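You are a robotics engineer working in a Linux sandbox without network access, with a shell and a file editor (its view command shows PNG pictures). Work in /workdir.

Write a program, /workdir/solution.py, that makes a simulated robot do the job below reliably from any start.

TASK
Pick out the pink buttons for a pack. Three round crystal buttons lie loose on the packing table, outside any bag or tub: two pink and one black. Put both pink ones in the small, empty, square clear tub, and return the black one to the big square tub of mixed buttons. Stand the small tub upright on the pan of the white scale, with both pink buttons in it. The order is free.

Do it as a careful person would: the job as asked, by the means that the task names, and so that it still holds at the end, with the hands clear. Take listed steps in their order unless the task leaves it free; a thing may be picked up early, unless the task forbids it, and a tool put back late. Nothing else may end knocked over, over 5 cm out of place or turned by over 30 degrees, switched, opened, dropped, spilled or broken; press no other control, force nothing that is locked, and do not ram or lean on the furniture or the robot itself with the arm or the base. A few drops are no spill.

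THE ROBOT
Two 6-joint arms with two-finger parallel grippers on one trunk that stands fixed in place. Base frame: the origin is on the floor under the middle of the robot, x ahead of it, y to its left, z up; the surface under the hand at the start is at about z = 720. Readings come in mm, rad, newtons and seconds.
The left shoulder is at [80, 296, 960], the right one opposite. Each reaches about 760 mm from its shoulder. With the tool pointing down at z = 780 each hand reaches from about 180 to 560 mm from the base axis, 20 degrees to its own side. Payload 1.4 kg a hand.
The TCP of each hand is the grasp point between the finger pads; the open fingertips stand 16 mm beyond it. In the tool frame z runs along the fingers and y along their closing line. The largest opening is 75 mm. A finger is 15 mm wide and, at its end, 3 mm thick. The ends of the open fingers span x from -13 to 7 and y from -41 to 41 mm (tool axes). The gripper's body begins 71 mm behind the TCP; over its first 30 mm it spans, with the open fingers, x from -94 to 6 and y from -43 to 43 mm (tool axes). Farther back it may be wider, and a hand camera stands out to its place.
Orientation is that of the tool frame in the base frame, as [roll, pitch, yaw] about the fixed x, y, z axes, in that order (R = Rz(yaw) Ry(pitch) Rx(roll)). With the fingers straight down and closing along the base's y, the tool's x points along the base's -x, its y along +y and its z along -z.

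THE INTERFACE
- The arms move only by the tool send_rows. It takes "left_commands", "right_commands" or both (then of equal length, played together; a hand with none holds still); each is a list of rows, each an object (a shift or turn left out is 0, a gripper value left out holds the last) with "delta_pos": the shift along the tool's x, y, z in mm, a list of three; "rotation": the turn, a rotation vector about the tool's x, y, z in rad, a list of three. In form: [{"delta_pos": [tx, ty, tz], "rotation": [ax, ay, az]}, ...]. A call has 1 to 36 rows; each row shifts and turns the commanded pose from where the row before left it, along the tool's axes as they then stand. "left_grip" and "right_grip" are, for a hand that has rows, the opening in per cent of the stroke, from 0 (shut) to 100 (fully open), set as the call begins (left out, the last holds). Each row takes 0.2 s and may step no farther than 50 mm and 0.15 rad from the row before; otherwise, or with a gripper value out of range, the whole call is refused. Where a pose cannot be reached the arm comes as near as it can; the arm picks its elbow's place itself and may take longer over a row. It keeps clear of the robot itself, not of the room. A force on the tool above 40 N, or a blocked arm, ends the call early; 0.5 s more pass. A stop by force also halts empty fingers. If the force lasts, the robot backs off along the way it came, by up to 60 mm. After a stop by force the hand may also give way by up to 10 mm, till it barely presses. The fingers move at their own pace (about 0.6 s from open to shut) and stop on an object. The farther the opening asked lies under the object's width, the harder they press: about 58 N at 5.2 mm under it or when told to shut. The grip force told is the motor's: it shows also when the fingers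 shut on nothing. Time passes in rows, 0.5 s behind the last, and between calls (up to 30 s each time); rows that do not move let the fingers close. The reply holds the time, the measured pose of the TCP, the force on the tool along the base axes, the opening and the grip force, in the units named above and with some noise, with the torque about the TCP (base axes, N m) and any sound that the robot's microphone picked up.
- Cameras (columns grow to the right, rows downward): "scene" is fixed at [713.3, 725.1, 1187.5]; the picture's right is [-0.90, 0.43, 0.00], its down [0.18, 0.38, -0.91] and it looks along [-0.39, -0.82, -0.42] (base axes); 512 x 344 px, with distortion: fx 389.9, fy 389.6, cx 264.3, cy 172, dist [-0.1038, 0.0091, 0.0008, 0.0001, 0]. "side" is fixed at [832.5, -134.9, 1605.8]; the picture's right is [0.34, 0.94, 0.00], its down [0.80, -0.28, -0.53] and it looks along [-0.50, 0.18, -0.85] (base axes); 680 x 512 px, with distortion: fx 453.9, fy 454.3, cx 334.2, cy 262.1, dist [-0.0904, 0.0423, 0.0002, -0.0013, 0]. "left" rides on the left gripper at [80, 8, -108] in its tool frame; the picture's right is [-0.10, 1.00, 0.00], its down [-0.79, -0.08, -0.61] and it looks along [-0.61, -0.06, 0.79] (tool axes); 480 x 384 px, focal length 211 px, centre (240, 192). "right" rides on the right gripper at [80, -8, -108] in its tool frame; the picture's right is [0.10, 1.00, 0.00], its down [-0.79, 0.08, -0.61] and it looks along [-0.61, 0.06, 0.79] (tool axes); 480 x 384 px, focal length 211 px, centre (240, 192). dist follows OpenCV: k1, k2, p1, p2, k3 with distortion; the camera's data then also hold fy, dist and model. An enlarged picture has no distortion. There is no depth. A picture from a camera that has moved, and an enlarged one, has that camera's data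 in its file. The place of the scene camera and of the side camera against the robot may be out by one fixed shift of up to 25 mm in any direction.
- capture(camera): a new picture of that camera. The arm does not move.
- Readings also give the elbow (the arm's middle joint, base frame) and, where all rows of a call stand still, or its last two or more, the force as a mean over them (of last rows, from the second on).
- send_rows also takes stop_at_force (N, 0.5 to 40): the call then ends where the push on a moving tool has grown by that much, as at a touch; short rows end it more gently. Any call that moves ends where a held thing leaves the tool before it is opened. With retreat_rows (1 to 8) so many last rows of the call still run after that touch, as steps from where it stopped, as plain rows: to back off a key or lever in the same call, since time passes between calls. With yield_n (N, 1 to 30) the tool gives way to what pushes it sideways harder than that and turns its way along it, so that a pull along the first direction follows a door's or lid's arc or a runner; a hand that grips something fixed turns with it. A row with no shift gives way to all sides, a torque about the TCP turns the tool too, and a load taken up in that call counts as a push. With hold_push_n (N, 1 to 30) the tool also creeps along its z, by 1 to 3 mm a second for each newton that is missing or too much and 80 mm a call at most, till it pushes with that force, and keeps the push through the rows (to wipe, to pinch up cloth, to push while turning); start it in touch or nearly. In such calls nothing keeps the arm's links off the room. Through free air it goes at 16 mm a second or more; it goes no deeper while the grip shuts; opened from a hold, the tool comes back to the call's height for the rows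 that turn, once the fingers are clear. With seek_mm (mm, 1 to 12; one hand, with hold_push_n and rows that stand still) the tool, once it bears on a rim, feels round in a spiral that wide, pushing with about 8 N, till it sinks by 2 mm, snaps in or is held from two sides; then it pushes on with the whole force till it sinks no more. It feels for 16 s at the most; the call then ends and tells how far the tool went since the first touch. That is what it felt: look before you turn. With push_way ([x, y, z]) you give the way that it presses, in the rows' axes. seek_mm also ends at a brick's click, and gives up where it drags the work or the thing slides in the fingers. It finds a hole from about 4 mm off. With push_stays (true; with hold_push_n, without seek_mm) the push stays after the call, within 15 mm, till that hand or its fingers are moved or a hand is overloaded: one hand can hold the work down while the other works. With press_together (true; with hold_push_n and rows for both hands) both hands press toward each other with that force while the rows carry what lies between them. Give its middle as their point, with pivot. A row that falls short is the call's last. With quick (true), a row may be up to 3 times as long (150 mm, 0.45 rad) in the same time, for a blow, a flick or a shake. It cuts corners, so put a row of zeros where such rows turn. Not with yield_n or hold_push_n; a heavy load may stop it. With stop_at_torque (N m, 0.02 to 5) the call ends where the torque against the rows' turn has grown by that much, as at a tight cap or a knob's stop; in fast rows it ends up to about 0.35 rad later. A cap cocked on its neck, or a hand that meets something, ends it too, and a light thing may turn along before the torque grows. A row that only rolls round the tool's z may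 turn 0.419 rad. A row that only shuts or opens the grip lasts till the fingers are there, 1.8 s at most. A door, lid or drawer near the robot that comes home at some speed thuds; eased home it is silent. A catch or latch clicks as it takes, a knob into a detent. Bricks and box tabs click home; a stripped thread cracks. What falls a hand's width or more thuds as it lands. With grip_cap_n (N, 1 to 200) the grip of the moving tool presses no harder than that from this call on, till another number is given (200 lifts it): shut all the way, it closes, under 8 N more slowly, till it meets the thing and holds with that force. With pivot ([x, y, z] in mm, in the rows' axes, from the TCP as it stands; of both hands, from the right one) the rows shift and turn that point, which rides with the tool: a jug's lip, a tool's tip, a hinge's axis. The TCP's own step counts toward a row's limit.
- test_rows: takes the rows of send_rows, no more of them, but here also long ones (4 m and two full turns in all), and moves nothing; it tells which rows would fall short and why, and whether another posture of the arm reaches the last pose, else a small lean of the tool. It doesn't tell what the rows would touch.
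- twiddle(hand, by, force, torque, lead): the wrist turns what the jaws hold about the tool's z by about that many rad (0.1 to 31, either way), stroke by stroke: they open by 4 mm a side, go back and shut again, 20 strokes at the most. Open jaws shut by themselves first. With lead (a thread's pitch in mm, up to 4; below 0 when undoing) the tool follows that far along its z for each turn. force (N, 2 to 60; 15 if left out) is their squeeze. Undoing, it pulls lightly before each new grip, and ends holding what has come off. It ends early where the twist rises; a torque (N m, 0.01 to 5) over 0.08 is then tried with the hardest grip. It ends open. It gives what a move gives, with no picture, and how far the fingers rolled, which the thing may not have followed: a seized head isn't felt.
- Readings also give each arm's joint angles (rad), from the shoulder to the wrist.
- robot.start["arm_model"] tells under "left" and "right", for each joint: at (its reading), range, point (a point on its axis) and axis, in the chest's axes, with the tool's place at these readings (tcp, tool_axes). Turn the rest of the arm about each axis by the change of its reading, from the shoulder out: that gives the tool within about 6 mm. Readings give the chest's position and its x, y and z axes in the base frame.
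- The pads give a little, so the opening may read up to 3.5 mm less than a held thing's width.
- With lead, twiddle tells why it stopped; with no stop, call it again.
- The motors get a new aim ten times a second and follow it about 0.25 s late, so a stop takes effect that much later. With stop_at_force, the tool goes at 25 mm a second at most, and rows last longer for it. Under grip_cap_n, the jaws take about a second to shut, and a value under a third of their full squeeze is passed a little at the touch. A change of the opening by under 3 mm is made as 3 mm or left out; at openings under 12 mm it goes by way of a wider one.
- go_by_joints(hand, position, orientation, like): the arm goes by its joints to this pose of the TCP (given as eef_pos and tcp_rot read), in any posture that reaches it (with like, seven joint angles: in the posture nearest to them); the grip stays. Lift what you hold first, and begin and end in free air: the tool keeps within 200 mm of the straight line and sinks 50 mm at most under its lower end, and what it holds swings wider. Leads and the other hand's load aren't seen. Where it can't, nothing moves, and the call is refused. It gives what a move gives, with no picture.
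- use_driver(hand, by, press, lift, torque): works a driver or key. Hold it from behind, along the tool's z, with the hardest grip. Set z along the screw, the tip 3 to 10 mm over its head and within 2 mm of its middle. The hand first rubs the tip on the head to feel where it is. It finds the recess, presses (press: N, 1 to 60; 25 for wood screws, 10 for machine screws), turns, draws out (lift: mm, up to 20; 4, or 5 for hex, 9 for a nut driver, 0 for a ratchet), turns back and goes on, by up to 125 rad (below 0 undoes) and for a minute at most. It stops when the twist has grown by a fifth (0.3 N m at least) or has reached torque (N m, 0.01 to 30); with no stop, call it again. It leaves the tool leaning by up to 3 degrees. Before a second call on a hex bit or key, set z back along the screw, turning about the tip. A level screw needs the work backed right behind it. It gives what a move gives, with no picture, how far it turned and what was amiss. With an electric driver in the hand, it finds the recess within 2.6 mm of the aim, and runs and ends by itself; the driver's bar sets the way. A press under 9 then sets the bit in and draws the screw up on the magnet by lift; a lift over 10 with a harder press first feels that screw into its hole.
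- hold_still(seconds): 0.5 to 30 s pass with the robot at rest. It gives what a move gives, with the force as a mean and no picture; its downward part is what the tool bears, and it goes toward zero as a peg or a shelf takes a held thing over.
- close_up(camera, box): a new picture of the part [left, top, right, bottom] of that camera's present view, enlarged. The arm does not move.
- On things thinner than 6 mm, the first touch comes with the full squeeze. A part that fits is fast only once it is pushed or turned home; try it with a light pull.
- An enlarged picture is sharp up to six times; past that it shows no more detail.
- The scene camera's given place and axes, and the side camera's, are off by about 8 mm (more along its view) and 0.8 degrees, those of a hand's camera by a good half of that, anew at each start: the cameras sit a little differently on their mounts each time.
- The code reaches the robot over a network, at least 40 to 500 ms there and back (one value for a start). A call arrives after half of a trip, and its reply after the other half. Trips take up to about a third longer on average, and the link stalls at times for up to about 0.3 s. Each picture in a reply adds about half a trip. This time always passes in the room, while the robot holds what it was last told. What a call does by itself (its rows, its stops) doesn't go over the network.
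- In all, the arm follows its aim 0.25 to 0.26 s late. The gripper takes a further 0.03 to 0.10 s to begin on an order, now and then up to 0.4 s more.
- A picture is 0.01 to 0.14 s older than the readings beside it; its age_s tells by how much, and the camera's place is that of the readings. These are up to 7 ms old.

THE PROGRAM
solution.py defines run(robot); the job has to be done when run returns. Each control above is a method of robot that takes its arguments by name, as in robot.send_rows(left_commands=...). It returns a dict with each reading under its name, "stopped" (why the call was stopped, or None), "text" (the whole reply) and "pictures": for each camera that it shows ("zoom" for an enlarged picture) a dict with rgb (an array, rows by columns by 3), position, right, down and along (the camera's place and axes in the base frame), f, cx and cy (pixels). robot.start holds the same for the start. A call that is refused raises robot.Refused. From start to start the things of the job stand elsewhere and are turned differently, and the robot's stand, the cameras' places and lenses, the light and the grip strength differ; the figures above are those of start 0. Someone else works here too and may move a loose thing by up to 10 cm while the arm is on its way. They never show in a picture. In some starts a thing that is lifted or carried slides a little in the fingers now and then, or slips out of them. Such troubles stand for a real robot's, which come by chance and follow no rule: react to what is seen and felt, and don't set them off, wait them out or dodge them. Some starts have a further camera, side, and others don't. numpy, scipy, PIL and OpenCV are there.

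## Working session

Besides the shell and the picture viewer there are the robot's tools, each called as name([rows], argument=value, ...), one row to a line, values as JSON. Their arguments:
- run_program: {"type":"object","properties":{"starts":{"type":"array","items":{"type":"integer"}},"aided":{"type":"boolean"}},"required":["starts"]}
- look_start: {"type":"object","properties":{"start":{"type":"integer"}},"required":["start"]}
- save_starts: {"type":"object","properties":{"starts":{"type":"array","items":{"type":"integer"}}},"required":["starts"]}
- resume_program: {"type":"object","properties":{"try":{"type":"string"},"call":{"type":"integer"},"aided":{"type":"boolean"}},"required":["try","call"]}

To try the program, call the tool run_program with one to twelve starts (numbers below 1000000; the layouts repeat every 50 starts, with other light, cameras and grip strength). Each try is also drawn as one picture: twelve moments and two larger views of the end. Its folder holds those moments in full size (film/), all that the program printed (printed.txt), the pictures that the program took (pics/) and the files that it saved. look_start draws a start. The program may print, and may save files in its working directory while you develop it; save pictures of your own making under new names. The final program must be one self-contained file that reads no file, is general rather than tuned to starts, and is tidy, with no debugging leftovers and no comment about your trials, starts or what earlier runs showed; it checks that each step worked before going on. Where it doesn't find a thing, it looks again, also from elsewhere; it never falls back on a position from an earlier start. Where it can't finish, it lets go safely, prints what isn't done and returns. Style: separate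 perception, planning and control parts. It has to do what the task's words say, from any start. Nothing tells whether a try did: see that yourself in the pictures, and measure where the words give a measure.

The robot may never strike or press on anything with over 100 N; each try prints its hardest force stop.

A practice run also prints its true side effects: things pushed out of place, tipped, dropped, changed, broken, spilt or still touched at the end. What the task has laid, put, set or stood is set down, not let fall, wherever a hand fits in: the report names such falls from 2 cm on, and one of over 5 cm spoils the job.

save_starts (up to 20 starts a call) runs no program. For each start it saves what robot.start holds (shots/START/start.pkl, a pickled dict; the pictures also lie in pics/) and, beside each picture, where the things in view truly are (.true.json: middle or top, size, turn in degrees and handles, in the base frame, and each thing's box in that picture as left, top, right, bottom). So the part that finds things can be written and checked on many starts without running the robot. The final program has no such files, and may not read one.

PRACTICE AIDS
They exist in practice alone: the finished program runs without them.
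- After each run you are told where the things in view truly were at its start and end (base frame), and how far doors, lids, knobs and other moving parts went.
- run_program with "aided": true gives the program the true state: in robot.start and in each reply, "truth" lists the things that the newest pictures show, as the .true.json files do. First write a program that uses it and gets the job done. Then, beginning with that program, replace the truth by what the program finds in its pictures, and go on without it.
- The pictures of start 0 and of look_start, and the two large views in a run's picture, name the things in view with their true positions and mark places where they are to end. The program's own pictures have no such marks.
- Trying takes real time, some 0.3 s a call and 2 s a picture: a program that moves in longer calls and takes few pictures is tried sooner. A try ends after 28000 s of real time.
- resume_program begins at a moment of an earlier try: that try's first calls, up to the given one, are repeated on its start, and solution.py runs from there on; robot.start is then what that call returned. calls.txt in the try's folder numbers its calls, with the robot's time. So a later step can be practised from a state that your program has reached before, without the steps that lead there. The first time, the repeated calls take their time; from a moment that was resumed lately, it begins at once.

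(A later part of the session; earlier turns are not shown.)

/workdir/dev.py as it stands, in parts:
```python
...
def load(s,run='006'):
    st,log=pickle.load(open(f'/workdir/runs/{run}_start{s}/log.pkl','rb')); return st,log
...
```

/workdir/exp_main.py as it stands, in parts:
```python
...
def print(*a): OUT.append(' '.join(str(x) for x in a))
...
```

run_program(starts=[14,36,22], aided=true)

```text
start 14: the program ran to its end; ended at 160 s after 155 calls; force stops 0; side effects: none; picture: runs/010_start14/film.png
truly, at the start (base frame, mm): crystal button middle [509.0, 241.0, 723.0], turned -70.0 degrees; small tub middle [247.0, -1.0, 745.0], turned -114.0 degrees; crystal button middle [375.0, -161.0, 723.0], turned -114.0 degrees; button scale pan top [528.0, -280.0, 738.0], turned -90.0 degrees; crystal button middle [558.0, 196.0, 723.0], turned 157.0 degrees; square tub middle [570.0, -47.0, 754.0], turned 26.0 degrees; button scale tare button middle [424.0, -335.0, 739.0], slid to -0.0 (shut 0.0, open 2.0); button scale middle [510.0, -280.0, 729.0], turned -90.0 degrees; lilac crystal button middle [524.0, 399.0, 728.0], turned 55.0 degrees; lilac crystal button middle [525.0, 384.0, 728.0], turned 84.0 degrees; lilac crystal button middle [534.0, 374.0, 729.0], turned 42.0 degrees; narrow zip bag of eight lilac buttons middle [550.0, 442.0, 734.0], its own corners [[597.0, 418.0, 728.0], [594.0, 471.0, 729.0], [502.0, 466.0, 738.0], [505.0, 413.0, 737.0]], 100% lying open; oblong tub middle [552.0, 442.0, 745.0], turned -87.0 degrees; narrow zip bag of lilac buttons and one teal middle [552.0, 497.0, 734.0], its own corners [[505.0, 521.0, 729.0], [508.0, 469.0, 730.0], [601.0, 474.0, 737.0], [597.0, 527.0, 737.0]], 100%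 lying open; narrow zip bag of blue buttons middle [553.0, 442.0, 727.0], its own corners [[505.0, 466.0, 729.0], [508.0, 413.0, 729.0], [601.0, 419.0, 726.0], [598.0, 471.0, 726.0]], 100% lying open; lilac crystal button middle [548.0, 376.0, 732.0], turned -13.0 degrees
truly, at the end (base frame, mm): crystal button middle [509.0, 241.0, 723.0], turned -70.0 degrees; small tub middle [247.0, -1.0, 745.0], turned -114.0 degrees; crystal button middle [375.0, -161.0, 723.0], turned -114.0 degrees; button scale pan top [528.0, -280.0, 738.0], turned -90.0 degrees; crystal button middle [558.0, 196.0, 723.0], turned 157.0 degrees; square tub middle [570.0, -47.0, 754.0], turned 26.0 degrees; button scale tare button middle [424.0, -335.0, 739.0], slid to -0.0 (shut 0.0, open 2.0); lilac crystal button middle [524.0, 399.0, 728.0], turned 55.0 degrees; lilac crystal button middle [525.0, 384.0, 728.0], turned 84.0 degrees; lilac crystal button middle [534.0, 374.0, 729.0], turned 42.0 degrees; button scale middle [510.0, -280.0, 729.0], turned -90.0 degrees; narrow zip bag of eight lilac buttons middle [550.0, 442.0, 734.0], its own corners [[597.0, 418.0, 728.0], [594.0, 471.0, 729.0], [502.0, 466.0, 738.0], [505.0, 413.0, 737.0]], 100% lying open; oblong tub middle [552.0, 442.0, 745.0], turned -87.0 degrees; lilac crystal button middle [548.0, 376.0, 732.0], turned -13.0 degrees; narrow zip bag of seven lilac buttons middle [554.0, 388.0, 735.0], its own corners [[507.0, 411.0, 730.0], [510.0, 359.0, 729.0], [603.0, 364.0, 738.0], [599.0, 417.0, 739.0]], 100% lying open; narrow zip bag of blue buttons middle [553.0, 442.0, 727.0], its own corners [[505.0, 466.0, 729.0], [508.0, 413.0, 729.0], [601.0, 419.0, 726.0], [598.0, 471.0, 726.0]], 100% lying open
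truly, parts that move: button scale tare button slides from 0 (shut) to 2 (open) mm: -0 at the start, -0 to -0 on the way, -0 at the end

start 36: the program ran to its end; ended at 132 s after 92 calls; force stops 0; side effects: none; picture: runs/010_start36/film.png
truly, at the start (base frame, mm): crystal button middle [501.0, 304.0, 723.0], turned -20.0 degrees; small tub middle [328.0, 79.0, 745.0], turned 43.0 degrees; crystal button middle [407.0, -60.0, 723.0], turned -134.0 degrees; button scale pan top [578.0, -180.0, 738.0], turned -90.0 degrees; crystal button middle [679.0, 216.0, 723.0], turned -129.0 degrees; square tub middle [656.0, 69.0, 754.0], turned 168.0 degrees; button scale tare button middle [474.0, -235.0, 739.0], slid to -0.0 (shut 0.0, open 2.0); button scale middle [560.0, -180.0, 729.0], turned -90.0 degrees; lilac crystal button middle [574.0, 499.0, 728.0], turned 55.0 degrees; lilac crystal button middle [575.0, 484.0, 728.0], turned 84.0 degrees
truly, at the end (base frame, mm): crystal button middle [501.0, 304.0, 723.0], turned -20.0 degrees; small tub middle [328.0, 79.0, 745.0], turned 43.0 degrees; crystal button middle [407.0, -60.0, 723.0], turned -134.0 degrees; button scale pan top [578.0, -180.0, 738.0], turned -90.0 degrees; crystal button middle [679.0, 216.0, 723.0], turned -129.0 degrees; square tub middle [656.0, 69.0, 754.0], turned 168.0 degrees; button scale tare button middle [474.0, -235.0, 739.0], slid to -0.0 (shut 0.0, open 2.0); lilac crystal button middle [575.0, 484.0, 728.0], turned 84.0 degrees; lilac crystal button middle [574.0, 499.0, 728.0], turned 55.0 degrees; lilac crystal button middle [584.0, 474.0, 729.0], turned 42.0 degrees; lilac crystal button middle [589.0, 487.0, 729.0], turned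 -66.0 degrees; lilac crystal button middle [598.0, 476.0, 732.0], turned -13.0 degrees; narrow zip bag of seven lilac buttons middle [604.0, 488.0, 735.0], its own corners [[557.0, 511.0, 730.0], [560.0, 459.0, 729.0], [653.0, 464.0, 738.0], [649.0, 517.0, 739.0]], 100% lying open; lilac crystal button middle [607.0, 481.0, 727.0], turned -59.0 degrees; narrow zip bag of eight lilac buttons middle [600.0, 542.0, 734.0], its own corners [[647.0, 518.0, 728.0], [644.0, 571.0, 729.0], [552.0, 566.0, 738.0], [555.0, 513.0, 737.0]], 100% lying open; narrow zip bag of lilac buttons and one blue middle [608.0, 488.0, 727.0], its own corners [[656.0, 464.0, 729.0], [653.0, 517.0, 729.0], [560.0, 512.0, 726.0], [563.0, 459.0, 725.0]], 100% lying open
truly, parts that move: button scale tare button slides from 0 (shut) to 2 (open) mm: -0 at the start, -0 to -0 on the way, -0 at the end

start 22: the program ran to its end; ended at 103 s after 92 calls; force stops 0; side effects: none; picture: runs/010_start22/film.png
truly, at the start (base frame, mm): crystal button middle [673.0, 273.0, 723.0], turned -85.0 degrees; small tub middle [499.0, -18.0, 745.0], turned -99.0 degrees; crystal button middle [322.0, -126.0, 723.0], turned -179.0 degrees; button scale pan top [628.0, -280.0, 738.0], turned -90.0 degrees; crystal button middle [590.0, 232.0, 723.0], turned -138.0 degrees; square tub middle [713.0, -13.0, 754.0], turned -102.0 degrees; button scale tare button middle [524.0, -335.0, 739.0], slid to -0.0 (shut 0.0, open 2.0); button scale middle [610.0, -280.0, 729.0], turned -90.0 degrees; hanging shirt middle [516.0, 755.0, 1187.0], its own corners [[219.0, 767.0, 918.0], [814.0, 741.0, 876.0], [713.0, 755.0, 1479.0], [314.0, 755.0, 1482.0]], 12% lying open; crystal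 button middle [623.0, 434.0, 727.0], turned -24.0 degrees; lilac crystal button middle [624.0, 399.0, 728.0], turned 55.0 degrees
truly, at the end (base frame, mm): crystal button middle [673.0, 273.0, 723.0], turned -85.0 degrees; small tub middle [499.0, -18.0, 745.0], turned -99.0 degrees; crystal button middle [322.0, -126.0, 723.0], turned -179.0 degrees; button scale pan top [628.0, -280.0, 738.0], turned -90.0 degrees; crystal button middle [590.0, 232.0, 723.0], turned -138.0 degrees; square tub middle [713.0, -13.0, 754.0], turned -102.0 degrees; button scale tare button middle [524.0, -335.0, 739.0], slid to -0.0 (shut 0.0, open 2.0)
truly, parts that move: button scale tare button slides from 0 (shut) to 2 (open) mm: -0 at the start, -0 to -0 on the way, -0 at the end
```

```bash
cd /workdir && cat runs/010_start14/out.txt; echo; python - <<'EOF'
import pickle,numpy as np
np.set_printoptions(precision=0,suppress=True,linewidth=200,formatter={'float':lambda x:'%3.0f'%x})
for s in(14,36,22):
    for h,x,L in pickle.load(open(f'runs/010_start{s}/log.pkl','rb')):
        S=(L[:,0]-L[:,1])*1000*np.array([1,1,-1,1,1,1])
        print(s,h,x,'band mrad',S[9]-S[18],' first',S[9]-S[1])
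        if s==14 and h=='left': print((np.diff(L[:,1],axis=0)*1000*np.array([1,1,-1,1,1,1])).T)
EOF
```

```text
tilt -40: free 137 171 188 205 237 275 310
tilt -30: 140 152 180 192 204 228 260 293
tilt -20: 156 174 191 199 209 231 251 273
tilt -10: 240 231 205 203 212 234 252 270
tilt 0: 275 260 219 208 210 231 246 260
tilt 15: 296 277 228 208 210 227 239 252
tilt 30: 329 297 243 214 210 219 227 228
tilt 45: 346 321 231 219 210 210 210 ik 
14 left 330 band mrad [ 12  18  19  14  20   9]  first [ 11  20  22  21  18  11]
[[-63   1  15   3   6   7   5  12   3  -0  -0  -4  -1  -0 -17  -8 -14 -12  -0   1   1]
 [-47  -1   1   4  10   6   9   4  12  -0  -1   0  -0   1 -10 -22 -10  -8   1   0  -0]
 [-58  -2   1   1  11   7  11   4  10   0  -1   1  -0   0 -12 -21 -13  -3  -1   0   1]
 [-65   2   1   2  10   4  11   6   9   0  -1   2  -0  -1 -13 -17 -16  -7  -0  -0   1]
 [-55  -0   9   2   4   8   6  12   4   0   0  -3  -0   0 -13  -5 -17 -11  -0   0  -0]
 [-63   1   8   7   2   7  12   8   8  -0  -2  -0  -1  -0 -17 -11 -15 -13  -0   1  -1]]
14 left 600 band mrad [  9  30  12   9  21  10]  first [  7  38  22  17  15  13]
[[-67   4   7  10   7   7   8   7   8  -0  -0  -5  -2  -4 -14 -10 -15  -8  -0   1   1]
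 [-39  -0   1   1  -0   0   1  15   9  -1  -1  -1   1  -1  -7  -3 -18  -8  -0   0  -0]
 [-60  -3   2  -0   5   7   2  17  12   0  -4   0   1  -9 -16  -2 -22  -3   0  -0  -1]
 [-61  -0  -1   2   7  10   1  12  16  -1  -9   1  -0  -8 -14  -1 -23  -3   0  -0  -1]
 [-58   6  -1  11   3   9  10   4   7   1   0  -3   2  -4 -11  -8 -20  -3  -0   0   1]
 [-69   3   1   6  10   7   8   6   9   1  -1  -2  -0  -6 -14 -11 -15 -11  -0   1   1]]
14 right 330 band mrad [ 10  16  12   7  14  11]  first [  3  15   7  -4   8   7]
14 right 600 band mrad [ 11  29   3   1  11   6]  first [ 12  28  -6   1  11   9]
36 left 330 band mrad [  9  23  25  17  16  13]  first [ 12  16  16  12  16  12]
36 left 600 band mrad [  9  35  18  18  15  10]  first [ 10  28  17  19  21  13]
36 right 330 band mrad [ 10  11  11   9  14  12]  first [  7   9   8  11  10  17]
36 right 600 band mrad [  8  29   8   5  10   7]  first [  6  33  12  10   8   6]
22 left 330 band mrad [  7  22  20  19  15  12]  first [ 12  16  14  14  18  14]
22 left 600 band mrad [  9  33  12  12  10  13]  first [ 12  31  11  11  12  12]
22 right 330 band mrad [ 13  26  25  25  18  15]  first [ 15  16  17  19  19  22]
22 right 600 band mrad [  9  27   7   6  14  12]  first [  6  32   7   8  14   9]
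```

```bash
cd /workdir && ls && wc -l src/*.py && cat src/a_head.py src/b_geometry.py
```

```text
cal1.py
cal2.py
dev.py
exp_lib.py
exp_main.py
exp_probe.py
exp_survey.py
grid.py
obs0.pkl
obs3.pkl
obs6.pkl
pics
pnp.py
runs
shots
solution.py
src
start0
t1.py
t10.py
t11.py
t12.py
t13.py
t14.py
t15.py
t2.py
t3.py
t4.py
t5.py
t6.py
t7.py
t8.py
t9.py
truth.py
v
   26 src/a_head.py
  117 src/b_geometry.py
  119 src/c_view.py
  109 src/d_buttons.py
  211 src/e_outlines.py
  155 src/f_world.py
   69 src/m_arm.py
  806 total
"""Put the two loose pink buttons in the small tub, stand it on the scale, and return the black button.

Lengths are in mm and angles in rad. The file has four parts: geometry, perception, planning and control.
"""
import itertools
from dataclasses import dataclass, field

import cv2
import numpy as np
from scipy.ndimage import gaussian_filter1d, map_coordinates
from scipy.optimize import least_squares, minimize
from scipy.spatial.transform import Rotation

TABLE_Z = 720.0
BUTTON_RADIUS, BUTTON_HEIGHT = 7.0, 5.0
BUTTON_Z = TABLE_Z + BUTTON_HEIGHT / 2
FULL_OPENING = 75.0
UP = np.array([0.0, 0.0, 1.0])
SIDES = {"left": 1.0, "right": -1.0}
WORK_AREA = ((110.0, 860.0), (-480.0, 540.0))

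# The end of a finger in the tool frame: its corner on the camera's side, and the corner opposite.
TOE = np.array([7.0, 0.0, 16.0])
HEEL = np.array([-5.0, 0.0, 16.0])


# ======================================================================================================
# Geometry
# ======================================================================================================

def turn(rotation_vector):
    return Rotation.from_rotvec(rotation_vector).as_matrix()


def rotation_between(source, target):
    """The rotation vector, in the base frame, that turns the axes `source` into `target`."""
    return Rotation.from_matrix(target @ np.swapaxes(source, -1, -2)).as_rotvec()


def heading(angle):
    return np.array([np.cos(angle), np.sin(angle), 0.0])


def wrap(angle, period=2 * np.pi):
    return (angle + period / 2) % period - period / 2


def at_height(point, z):
    return np.array([point[0], point[1], z], float)


def flat_distance(a, b):
    return float(np.hypot(a[0] - b[0], a[1] - b[1]))


def tool_axes(yaw, tilt):
    """Fingers down and leaning by `tilt` toward `yaw`, with the closing line level and the camera behind."""
    return turn(UP * yaw) @ turn([0.0, -tilt, 0.0]) @ np.diag([-1.0, 1.0, -1.0])


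def yaw_and_tilt(axes):
    yaw = np.arctan2(-axes[0, 1], axes[1, 1])
    return yaw, np.arctan2(axes[:, 2] @ heading(yaw), -axes[2, 2])


def apply(axes, vectors):
    return (axes @ np.asarray(vectors, float)[..., None])[..., 0]


def picture_pose(picture):
    axes = np.array([picture["right"], picture["down"], picture["along"]], float).T
    return np.array(picture["position"], float), Rotation.from_matrix(axes).as_matrix()


def tool_reading(reply, side):
    return np.array(reply[f"{side}_eef_pos"], float), Rotation.from_euler("xyz", reply[f"{side}_tcp_rot"]).as_matrix()


class ArmModel:
    """One arm's joints and camera, and the errors by which its readings differ from where it truly is.

    The errors are offsets of the six joints, shifts of the shoulder, the tool and the camera, and a turn of the camera.
    """
    ERROR_SPREAD = np.repeat([0.015, 0.015, 0.02, 0.04, 0.04, 0.04, 4.0, 5.0, 4.5, 0.008], [1] * 6 + [3] * 4)

    def __init__(self, start, side):
        model, chest = start["arm_model"][side], np.array(start["chest position"], float)
        self.side = side
        self.used = [j for j, axis in enumerate(model["axis"]) if np.any(axis)]
        axes = np.array(model["axis"], float)[self.used]
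        self.axes = axes / np.linalg.norm(axes, axis=1, keepdims=True)
        self.points = np.array(model["point"], float)[self.used] + chest
        self.home = np.array(model["at"], float)[self.used]
        self.limits = np.array(model["range"], float)[self.used]
        self.home_tcp = np.array(model["tcp"], float) + chest
        self.home_axes = Rotation.from_matrix(np.array(model["tool_axes"]).T).as_matrix()
        (tcp, tool), (lens, camera) = tool_reading(start, side), picture_pose(start["pictures"][side])
        self.mount_position, self.mount_axes = (lens - tcp) @ tool, tool.T @ camera
        self.errors = np.zeros(len(self.ERROR_SPREAD))

    def forward(self, joints):
        """For rows of joint angles: the TCP, the tool's axes, and each joint's axis and a point on it."""
        rotation, shift = np.eye(3)[None], np.zeros((len(joints), 3))
        axes, points = np.zeros((2, len(joints), 6, 3))
        for j in range(6):
            axes[:, j], points[:, j] = rotation @ self.axes[j], rotation @ self.points[j] + shift
            rotation = rotation @ turn(np.outer(joints[:, j] - self.home[j], self.axes[j]))
            shift = points[:, j] - rotation @ self.points[j]
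        return rotation @ self.home_tcp + shift, rotation @ self.home_axes, axes, points

    def true_tool(self, joints, tcp, axes):
        """The true poses of the tool for rows of readings."""
        read_tcp, read_axes, _, _ = self.forward(joints)
        true_tcp, true_axes, _, _ = self.forward(joints + self.errors[:6])
        rotation = true_axes @ read_axes.transpose(0, 2, 1)
        return true_tcp + apply(rotation, tcp - read_tcp + axes @ self.errors[9:12]) + self.errors[6:9], rotation @ axes

    def camera(self, tcp, axes):
        """The true pose of the camera for a true pose of the tool."""
        return tcp + axes @ (self.mount_position + self.errors[12:15]), axes @ self.mount_axes @ turn(self.errors[15:])

    def bearing(self, point):
        return np.arctan2(point[..., 1] - self.points[0, 1], point[..., 0] - self.points[0, 0])

    def inverse(self, positions, axes):
        """For true tool poses: the joint readings, and how far they stay from their limits (negative: out of reach)."""
        axes = np.reshape(axes, (-1, 3, 3))
        positions = np.reshape(positions, (-1, 3)) - self.errors[6:9] - axes @ self.errors[9:12]
        low, high = self.limits.T
        joints = np.tile([0.0, 0.5, 1.6, 0.8, np.pi / 2, 0.0], (len(positions), 1))
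        joints[:, 0] = self.bearing(positions) * self.axes[0, 2]
        joints[:, 5] = -wrap(np.arctan2(-axes[:, 0, 1], axes[:, 1, 1]) - self.bearing(positions)) * self.axes[0, 2]
        for _ in range(16):
            tcp, tool, joint_axes, points = self.forward(joints + self.errors[:6])
            error = np.hstack([positions - tcp, 200 * rotation_between(tool, axes)])
            jacobian = np.concatenate([np.cross(joint_axes, tcp[:, None] - points), 200 * joint_axes], axis=2)
            step = np.linalg.solve(jacobian @ jacobian.transpose(0, 2, 1) + 25 * np.eye(6), jacobian @ error[..., None])
            joints = np.clip(joints + np.clip(step[..., 0], -0.4, 0.4), low, high)
        room = np.minimum(joints - low, high - joints)
        room[:, 2] = np.minimum(room[:, 2], joints[:, 2] - low[2] - 0.3)  # the elbow keeps a bend
        return joints, np.where(np.linalg.norm(error, axis=1) < 1.0, room.min(axis=1), -1.0)
```

```bash
cd /workdir && cat src/c_view.py src/d_buttons.py
```

```text
# ======================================================================================================
# Perception
# ======================================================================================================

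class View:
    """A picture and the pose of the camera that took it."""

    def __init__(self, picture):
        self.rgb = picture["rgb"]
        self.focal = np.array([picture["f"], picture.get("fy", picture["f"])], float)
        self.centre = np.array([picture["cx"], picture["cy"]], float) - 0.5
        self.distortion = picture.get("dist")
        self.position, self.axes = picture_pose(picture)
        self.free = np.ones(self.rgb.shape[:2], np.uint8)

    def project(self, points):
        local = (np.asarray(points, float) - self.position) @ self.axes
        depth = np.maximum(local[..., 2], 1e-3)
        x, y = np.clip(local[..., 0] / depth, -3, 3), np.clip(local[..., 1] / depth, -3, 3)
        if self.distortion is not None:
            k1, k2, p1, p2, k3 = self.distortion
            r2 = np.minimum(x * x + y * y, 1.5)
            gain = 1 + r2 * (k1 + r2 * (k2 + r2 * k3))
            x, y = x * gain + 2 * p1 * x * y + p2 * (r2 + 2 * x * x), y * gain + 2 * p2 * x * y + p1 * (r2 + 2 * y * y)
        return np.stack([x, y], axis=-1) * self.focal + self.centre

    def point_at(self, pixel, z):
        ray = self.axes @ np.append((np.asarray(pixel) - self.centre) / self.focal, 1.0)
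        return self.position + ray * (z - self.position[2]) / ray[2]

    def pixel_size(self, point):
        """The width on the table, across the line of sight, of one pixel at that point."""
        return max((point - self.position) @ self.axes[:, 2], 1.0) / self.focal[0]

    def sees(self, points):
        column, row = np.rint(self.project(points)).astype(int).T
        height, width = self.free.shape
        inside = (column >= 0) & (column < width) & (row >= 0) & (row < height)
        return inside & (self.free[row.clip(0, height - 1), column.clip(0, width - 1)] > 0)


class HandView(View):
    """A picture from a hand's camera, with the arm's readings at that moment and the gripper masked out."""

    def __init__(self, picture, model, joints, opening):
        super().__init__(picture)
        self.model, self.opening = model, opening
        tool = self.axes @ model.mount_axes.T
        self.reading = joints, self.position - tool @ model.mount_position, tool
        self.locate()

    def locate(self):
        """Take up the newest estimate of the arm's errors."""
        self.tcp, self.tool = (rows[0] for rows in self.model.true_tool(*(part[None] for part in self.reading)))
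        self.position, self.axes = self.model.camera(self.tcp, self.tool)
        self.free[:] = 1
        fingers = [part * [1, sign, 1] for sign in (-1, 1) for part in finger_parts(self.opening)]
        for part in fingers + [np.array(list(itertools.product((-94, 14), (-70, 70), (-62, -101))), float)]:
            hull = cv2.convexHull(np.rint(self.project(part @ self.tool.T + self.tcp)).astype(np.int32))
            cv2.fillConvexPoly(self.free, hull, 0)
            cv2.polylines(self.free, [hull], True, 0, int(0.04 * self.focal[0]))


def find_fingertips(pictures):
    """The pixels of the two toes, from like pictures over different backgrounds, or None."""
    greys = [cv2.GaussianBlur(picture["rgb"].astype(np.float32).mean(axis=2), (0, 0), 1.0) for picture in pictures]
    brightest = np.max([grey / np.percentile(grey, 85) for grey in greys], axis=0)
    dark = cv2.morphologyEx((brightest < 0.55).astype(np.uint8), cv2.MORPH_OPEN, np.ones((3, 3), np.uint8))
    labels = cv2.connectedComponents(dark)[1]
    tips = []
    for label in np.unique(labels[-3]):
        rows, columns = np.nonzero(labels == label)
        if label and len(rows) > 1500:
            tips.append((columns[rows < rows.min() + 4].mean(), rows.min() - 0.5))
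    return np.array(sorted(tips)) if len(tips) == 2 else None


def finger_parts(opening):
    """The finger on the tool's +y side, as the corners of two convex parts."""
    def section(z, back, thickness):
        return [(x, opening / 2 + y, z) for x in (7.0, back) for y in (0.0, thickness)]
    return [np.array(section(16, -5, 3) + section(-8, -23, 8)),
            np.array(section(-8, -23, 8) + section(-62, -94, 26))]


class Plan:
    """A view redrawn from above as if all it shows lay at height z; rows run along x and columns along y."""

    def __init__(self, view, region, z, step):
        (x0, x1), (y0, y1) = region
        self.origin, self.step, self.z = np.array([x0, y0], float), step, z
        x, y = np.meshgrid(np.arange(x0, x1, step), np.arange(y0, y1, step), indexing="ij")
        self.pixels = view.project(np.dstack([x, y, np.full_like(x, z)])).astype(np.float32)
        self.rgb = self.sample(view.rgb)
        self.valid = cv2.remap(view.free, self.pixels, None, cv2.INTER_NEAREST) > 0

    def sample(self, image):
        return cv2.remap(image, self.pixels, None, cv2.INTER_LINEAR, borderMode=cv2.BORDER_REPLICATE)

    def point(self, row, column):
        return np.append(self.origin + self.step * np.array([row, column]), self.z)


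def around(point, radius):
    return (point[0] - radius, point[0] + radius), (point[1] - radius, point[1] + radius)


def log_image(rgb):
    return np.log(rgb.astype(np.float32) + 6.0)


def stitch(left, right):
    """Two enlarged pictures of neighbouring boxes as one, with their exposures matched at the seam."""
    seam_left, seam_right = left["rgb"][:, -2:].mean(axis=1) + 1, right["rgb"][:, :2].mean(axis=1) + 1
    gain = np.sqrt(np.median(seam_left / seam_right, axis=0))
    rgb = np.hstack([left["rgb"] / gain, right["rgb"] * gain]).clip(0, 255).astype(np.uint8)
    return dict(left, rgb=rgb)


# ---- Buttons -----------------------------------------------------------------------------------------

@dataclass
class Spot:
    """A small round thing seen lying by itself."""
    colour: str
    position: np.ndarray
    width: float
    view: View
    pixel: np.ndarray


def button_outline(view, centre, count=36, grow=0.0):
    """Points of a button's silhouette as seen from the view, carried onto its middle plane, and their normals."""
    sight = centre - view.position
    slant = np.hypot(sight[0], sight[1]) / max(-sight[2], 1.0)
    bearing = np.arctan2(sight[1], sight[0])
    angles = np.linspace(0, 2 * np.pi, count, endpoint=False)
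    along = max(BUTTON_RADIUS + 0.9 * slant, 0.72 * BUTTON_RADIUS + BUTTON_HEIGHT / 2 * slant) + grow
    across = BUTTON_RADIUS + grow
    points = np.c_[along * np.cos(angles), across * np.sin(angles), np.zeros(count)]
    normals = np.c_[np.cos(angles) / along, np.sin(angles) / across, np.zeros(count)]
    normals /= np.linalg.norm(normals, axis=1, keepdims=True)
    return points @ turn(UP * bearing).T, normals @ turn(UP * bearing).T


def find_spots(view, region):
    """Pink or black discs of about a button's size that have bare table around them."""
    plan = Plan(view, region, BUTTON_Z, 1.0)
    image, ground = log_image(plan.rgb), log_image(cv2.medianBlur(plan.rgb, 45))
    change = image - ground
    evidence = np.maximum(-change[..., 1], 2.5 * (change[..., 0] - change[..., 1]))
    evidence = cv2.GaussianBlur(evidence, (0, 0), 3.0) * plan.valid
    peaks = (evidence > 0.2) & (evidence == cv2.dilate(evidence, np.ones((15, 15)))) & (ground[..., 1] > 3.5)
    spots = []
    for row, column in zip(*np.nonzero(peaks)):
        spot = examine_spot(view, plan.point(row, column))
        if spot is not None and all(flat_distance(spot.position, other.position) > 8 for other in spots):
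            spots.append(spot)
    return spots


def examine_spot(view, guess):
    """The spot at `guess`, if its shape, colour and surroundings are those of a loose button."""
    if view.pixel_size(guess) > 3.2 or view.position[2] - guess[2] < 0.25 * flat_distance(view.position, guess):
        return None
    patch = Plan(view, around(guess, 32), BUTTON_Z, 0.5)

    def disc(grow):
        corners = (button_outline(view, guess, grow=grow)[0] + guess)[:, :2] - patch.origin
        canvas = np.zeros(patch.valid.shape, np.uint8)
        return cv2.fillConvexPoly(canvas, np.rint(corners[:, ::-1] / patch.step).astype(np.int32), 1) > 0

    core, ring = disc(-1.0), disc(12.0) & ~disc(6.0)
    if not patch.valid[disc(2.0)].all() or patch.valid[ring].mean() < 0.6:
        return None
    ring &= patch.valid
    image = log_image(cv2.GaussianBlur(patch.rgb, (0, 0), 1.0))
    change = image - np.median(image[ring], axis=0)
    redness, dimming = change[..., 0] - change[..., 1], 1 - np.exp(change[..., 1])
    colour = "pink" if np.percentile(redness[core], 70) > 0.13 else "black"
    signal = redness if colour == "pink" else dimming
    level = np.percentile(signal[core], 75)
    mask = (signal > (0.35 if colour == "pink" else 0.6) * level) & patch.valid
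    labels = cv2.connectedComponents(mask.astype(np.uint8))[1]
    blob = np.isin(labels, labels[core & mask])
    tinted = np.ptp(change, axis=2) > 0.16
    if level < (0.13 if colour == "pink" else 0.5) or (blob & ring).any() or (mask | tinted)[ring].mean() > 0.25:
        return None
    red, green, blue = np.median(change[blob], axis=0)
    if (blue - green < 0.03 or blue > red + 0.03) if colour == "pink" else np.ptp([red, green, blue]) > 0.3:
        return None
    moments = cv2.moments(cv2.convexHull(cv2.findNonZero(blob.astype(np.uint8))))
    if moments["m00"] < 100 or blob.sum() < 0.6 * moments["m00"]:
        return None
    spread = np.array([[moments["mu02"], moments["mu11"]], [moments["mu11"], moments["mu20"]]]) / moments["m00"]
    expected = np.cov(button_outline(view, guess)[0][:, :2].T, bias=True) / 2 / patch.step ** 2
    narrow, wide = np.sqrt(np.sort(np.linalg.eigvals(np.linalg.solve(expected, spread)).real))
    if narrow < 0.65 or wide > 1.7 or wide > 1.5 * narrow:
        return None
    position = patch.point(moments["m01"] / moments["m00"], moments["m10"] / moments["m00"])
    return Spot(colour, position, 2 * BUTTON_RADIUS * np.sqrt(narrow * wide), view, view.project(position))


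def fit_button(view, guess, colour, reach, sizes=(1.0,)):
    """The place near `guess`, and the relative size, at which a button's silhouette best fits; and how well."""
    image = log_image(view.rgb)
    signal = image[..., 0] - image[..., 1] if colour == "pink" else -image.mean(axis=2)
    outline, normals = button_outline(view, guess)
    gap = max(0.5, 0.9 * view.pixel_size(guess))
    signal = cv2.GaussianBlur(signal, (0, 0), max(0.6, 0.5 * gap / view.pixel_size(guess)))
    contrast = 0.2 if colour == "pink" else 0.6

    def scores(centres, scales):
        edge = centres[:, None] + scales[:, None, None] * outline
        inner, outer = (map_coordinates(signal, np.moveaxis(view.project(edge + sign * gap * normals), -1, 0)[::-1],
                                        order=1, mode="nearest") for sign in (-1, 1))
        return np.tanh((inner - outer) / contrast).mean(axis=1)

    best, size = np.array(guess, float), 1.0
    for span, step in ((reach, 0.8), (0.8, 0.2)):
        shifts = np.arange(-span, span + step / 2, step)
        tried = sizes if step > 0.5 or len(sizes) == 1 else size + np.arange(-0.04, 0.05, 0.02)
        grid = np.array(list(itertools.product(shifts, shifts, tried)))
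        values = scores(best + grid * [1, 1, 0], grid[:, 2])
        best, size = best + grid[values.argmax()] * [1, 1, 0], grid[values.argmax(), 2]
    return best, size, values.max()
```

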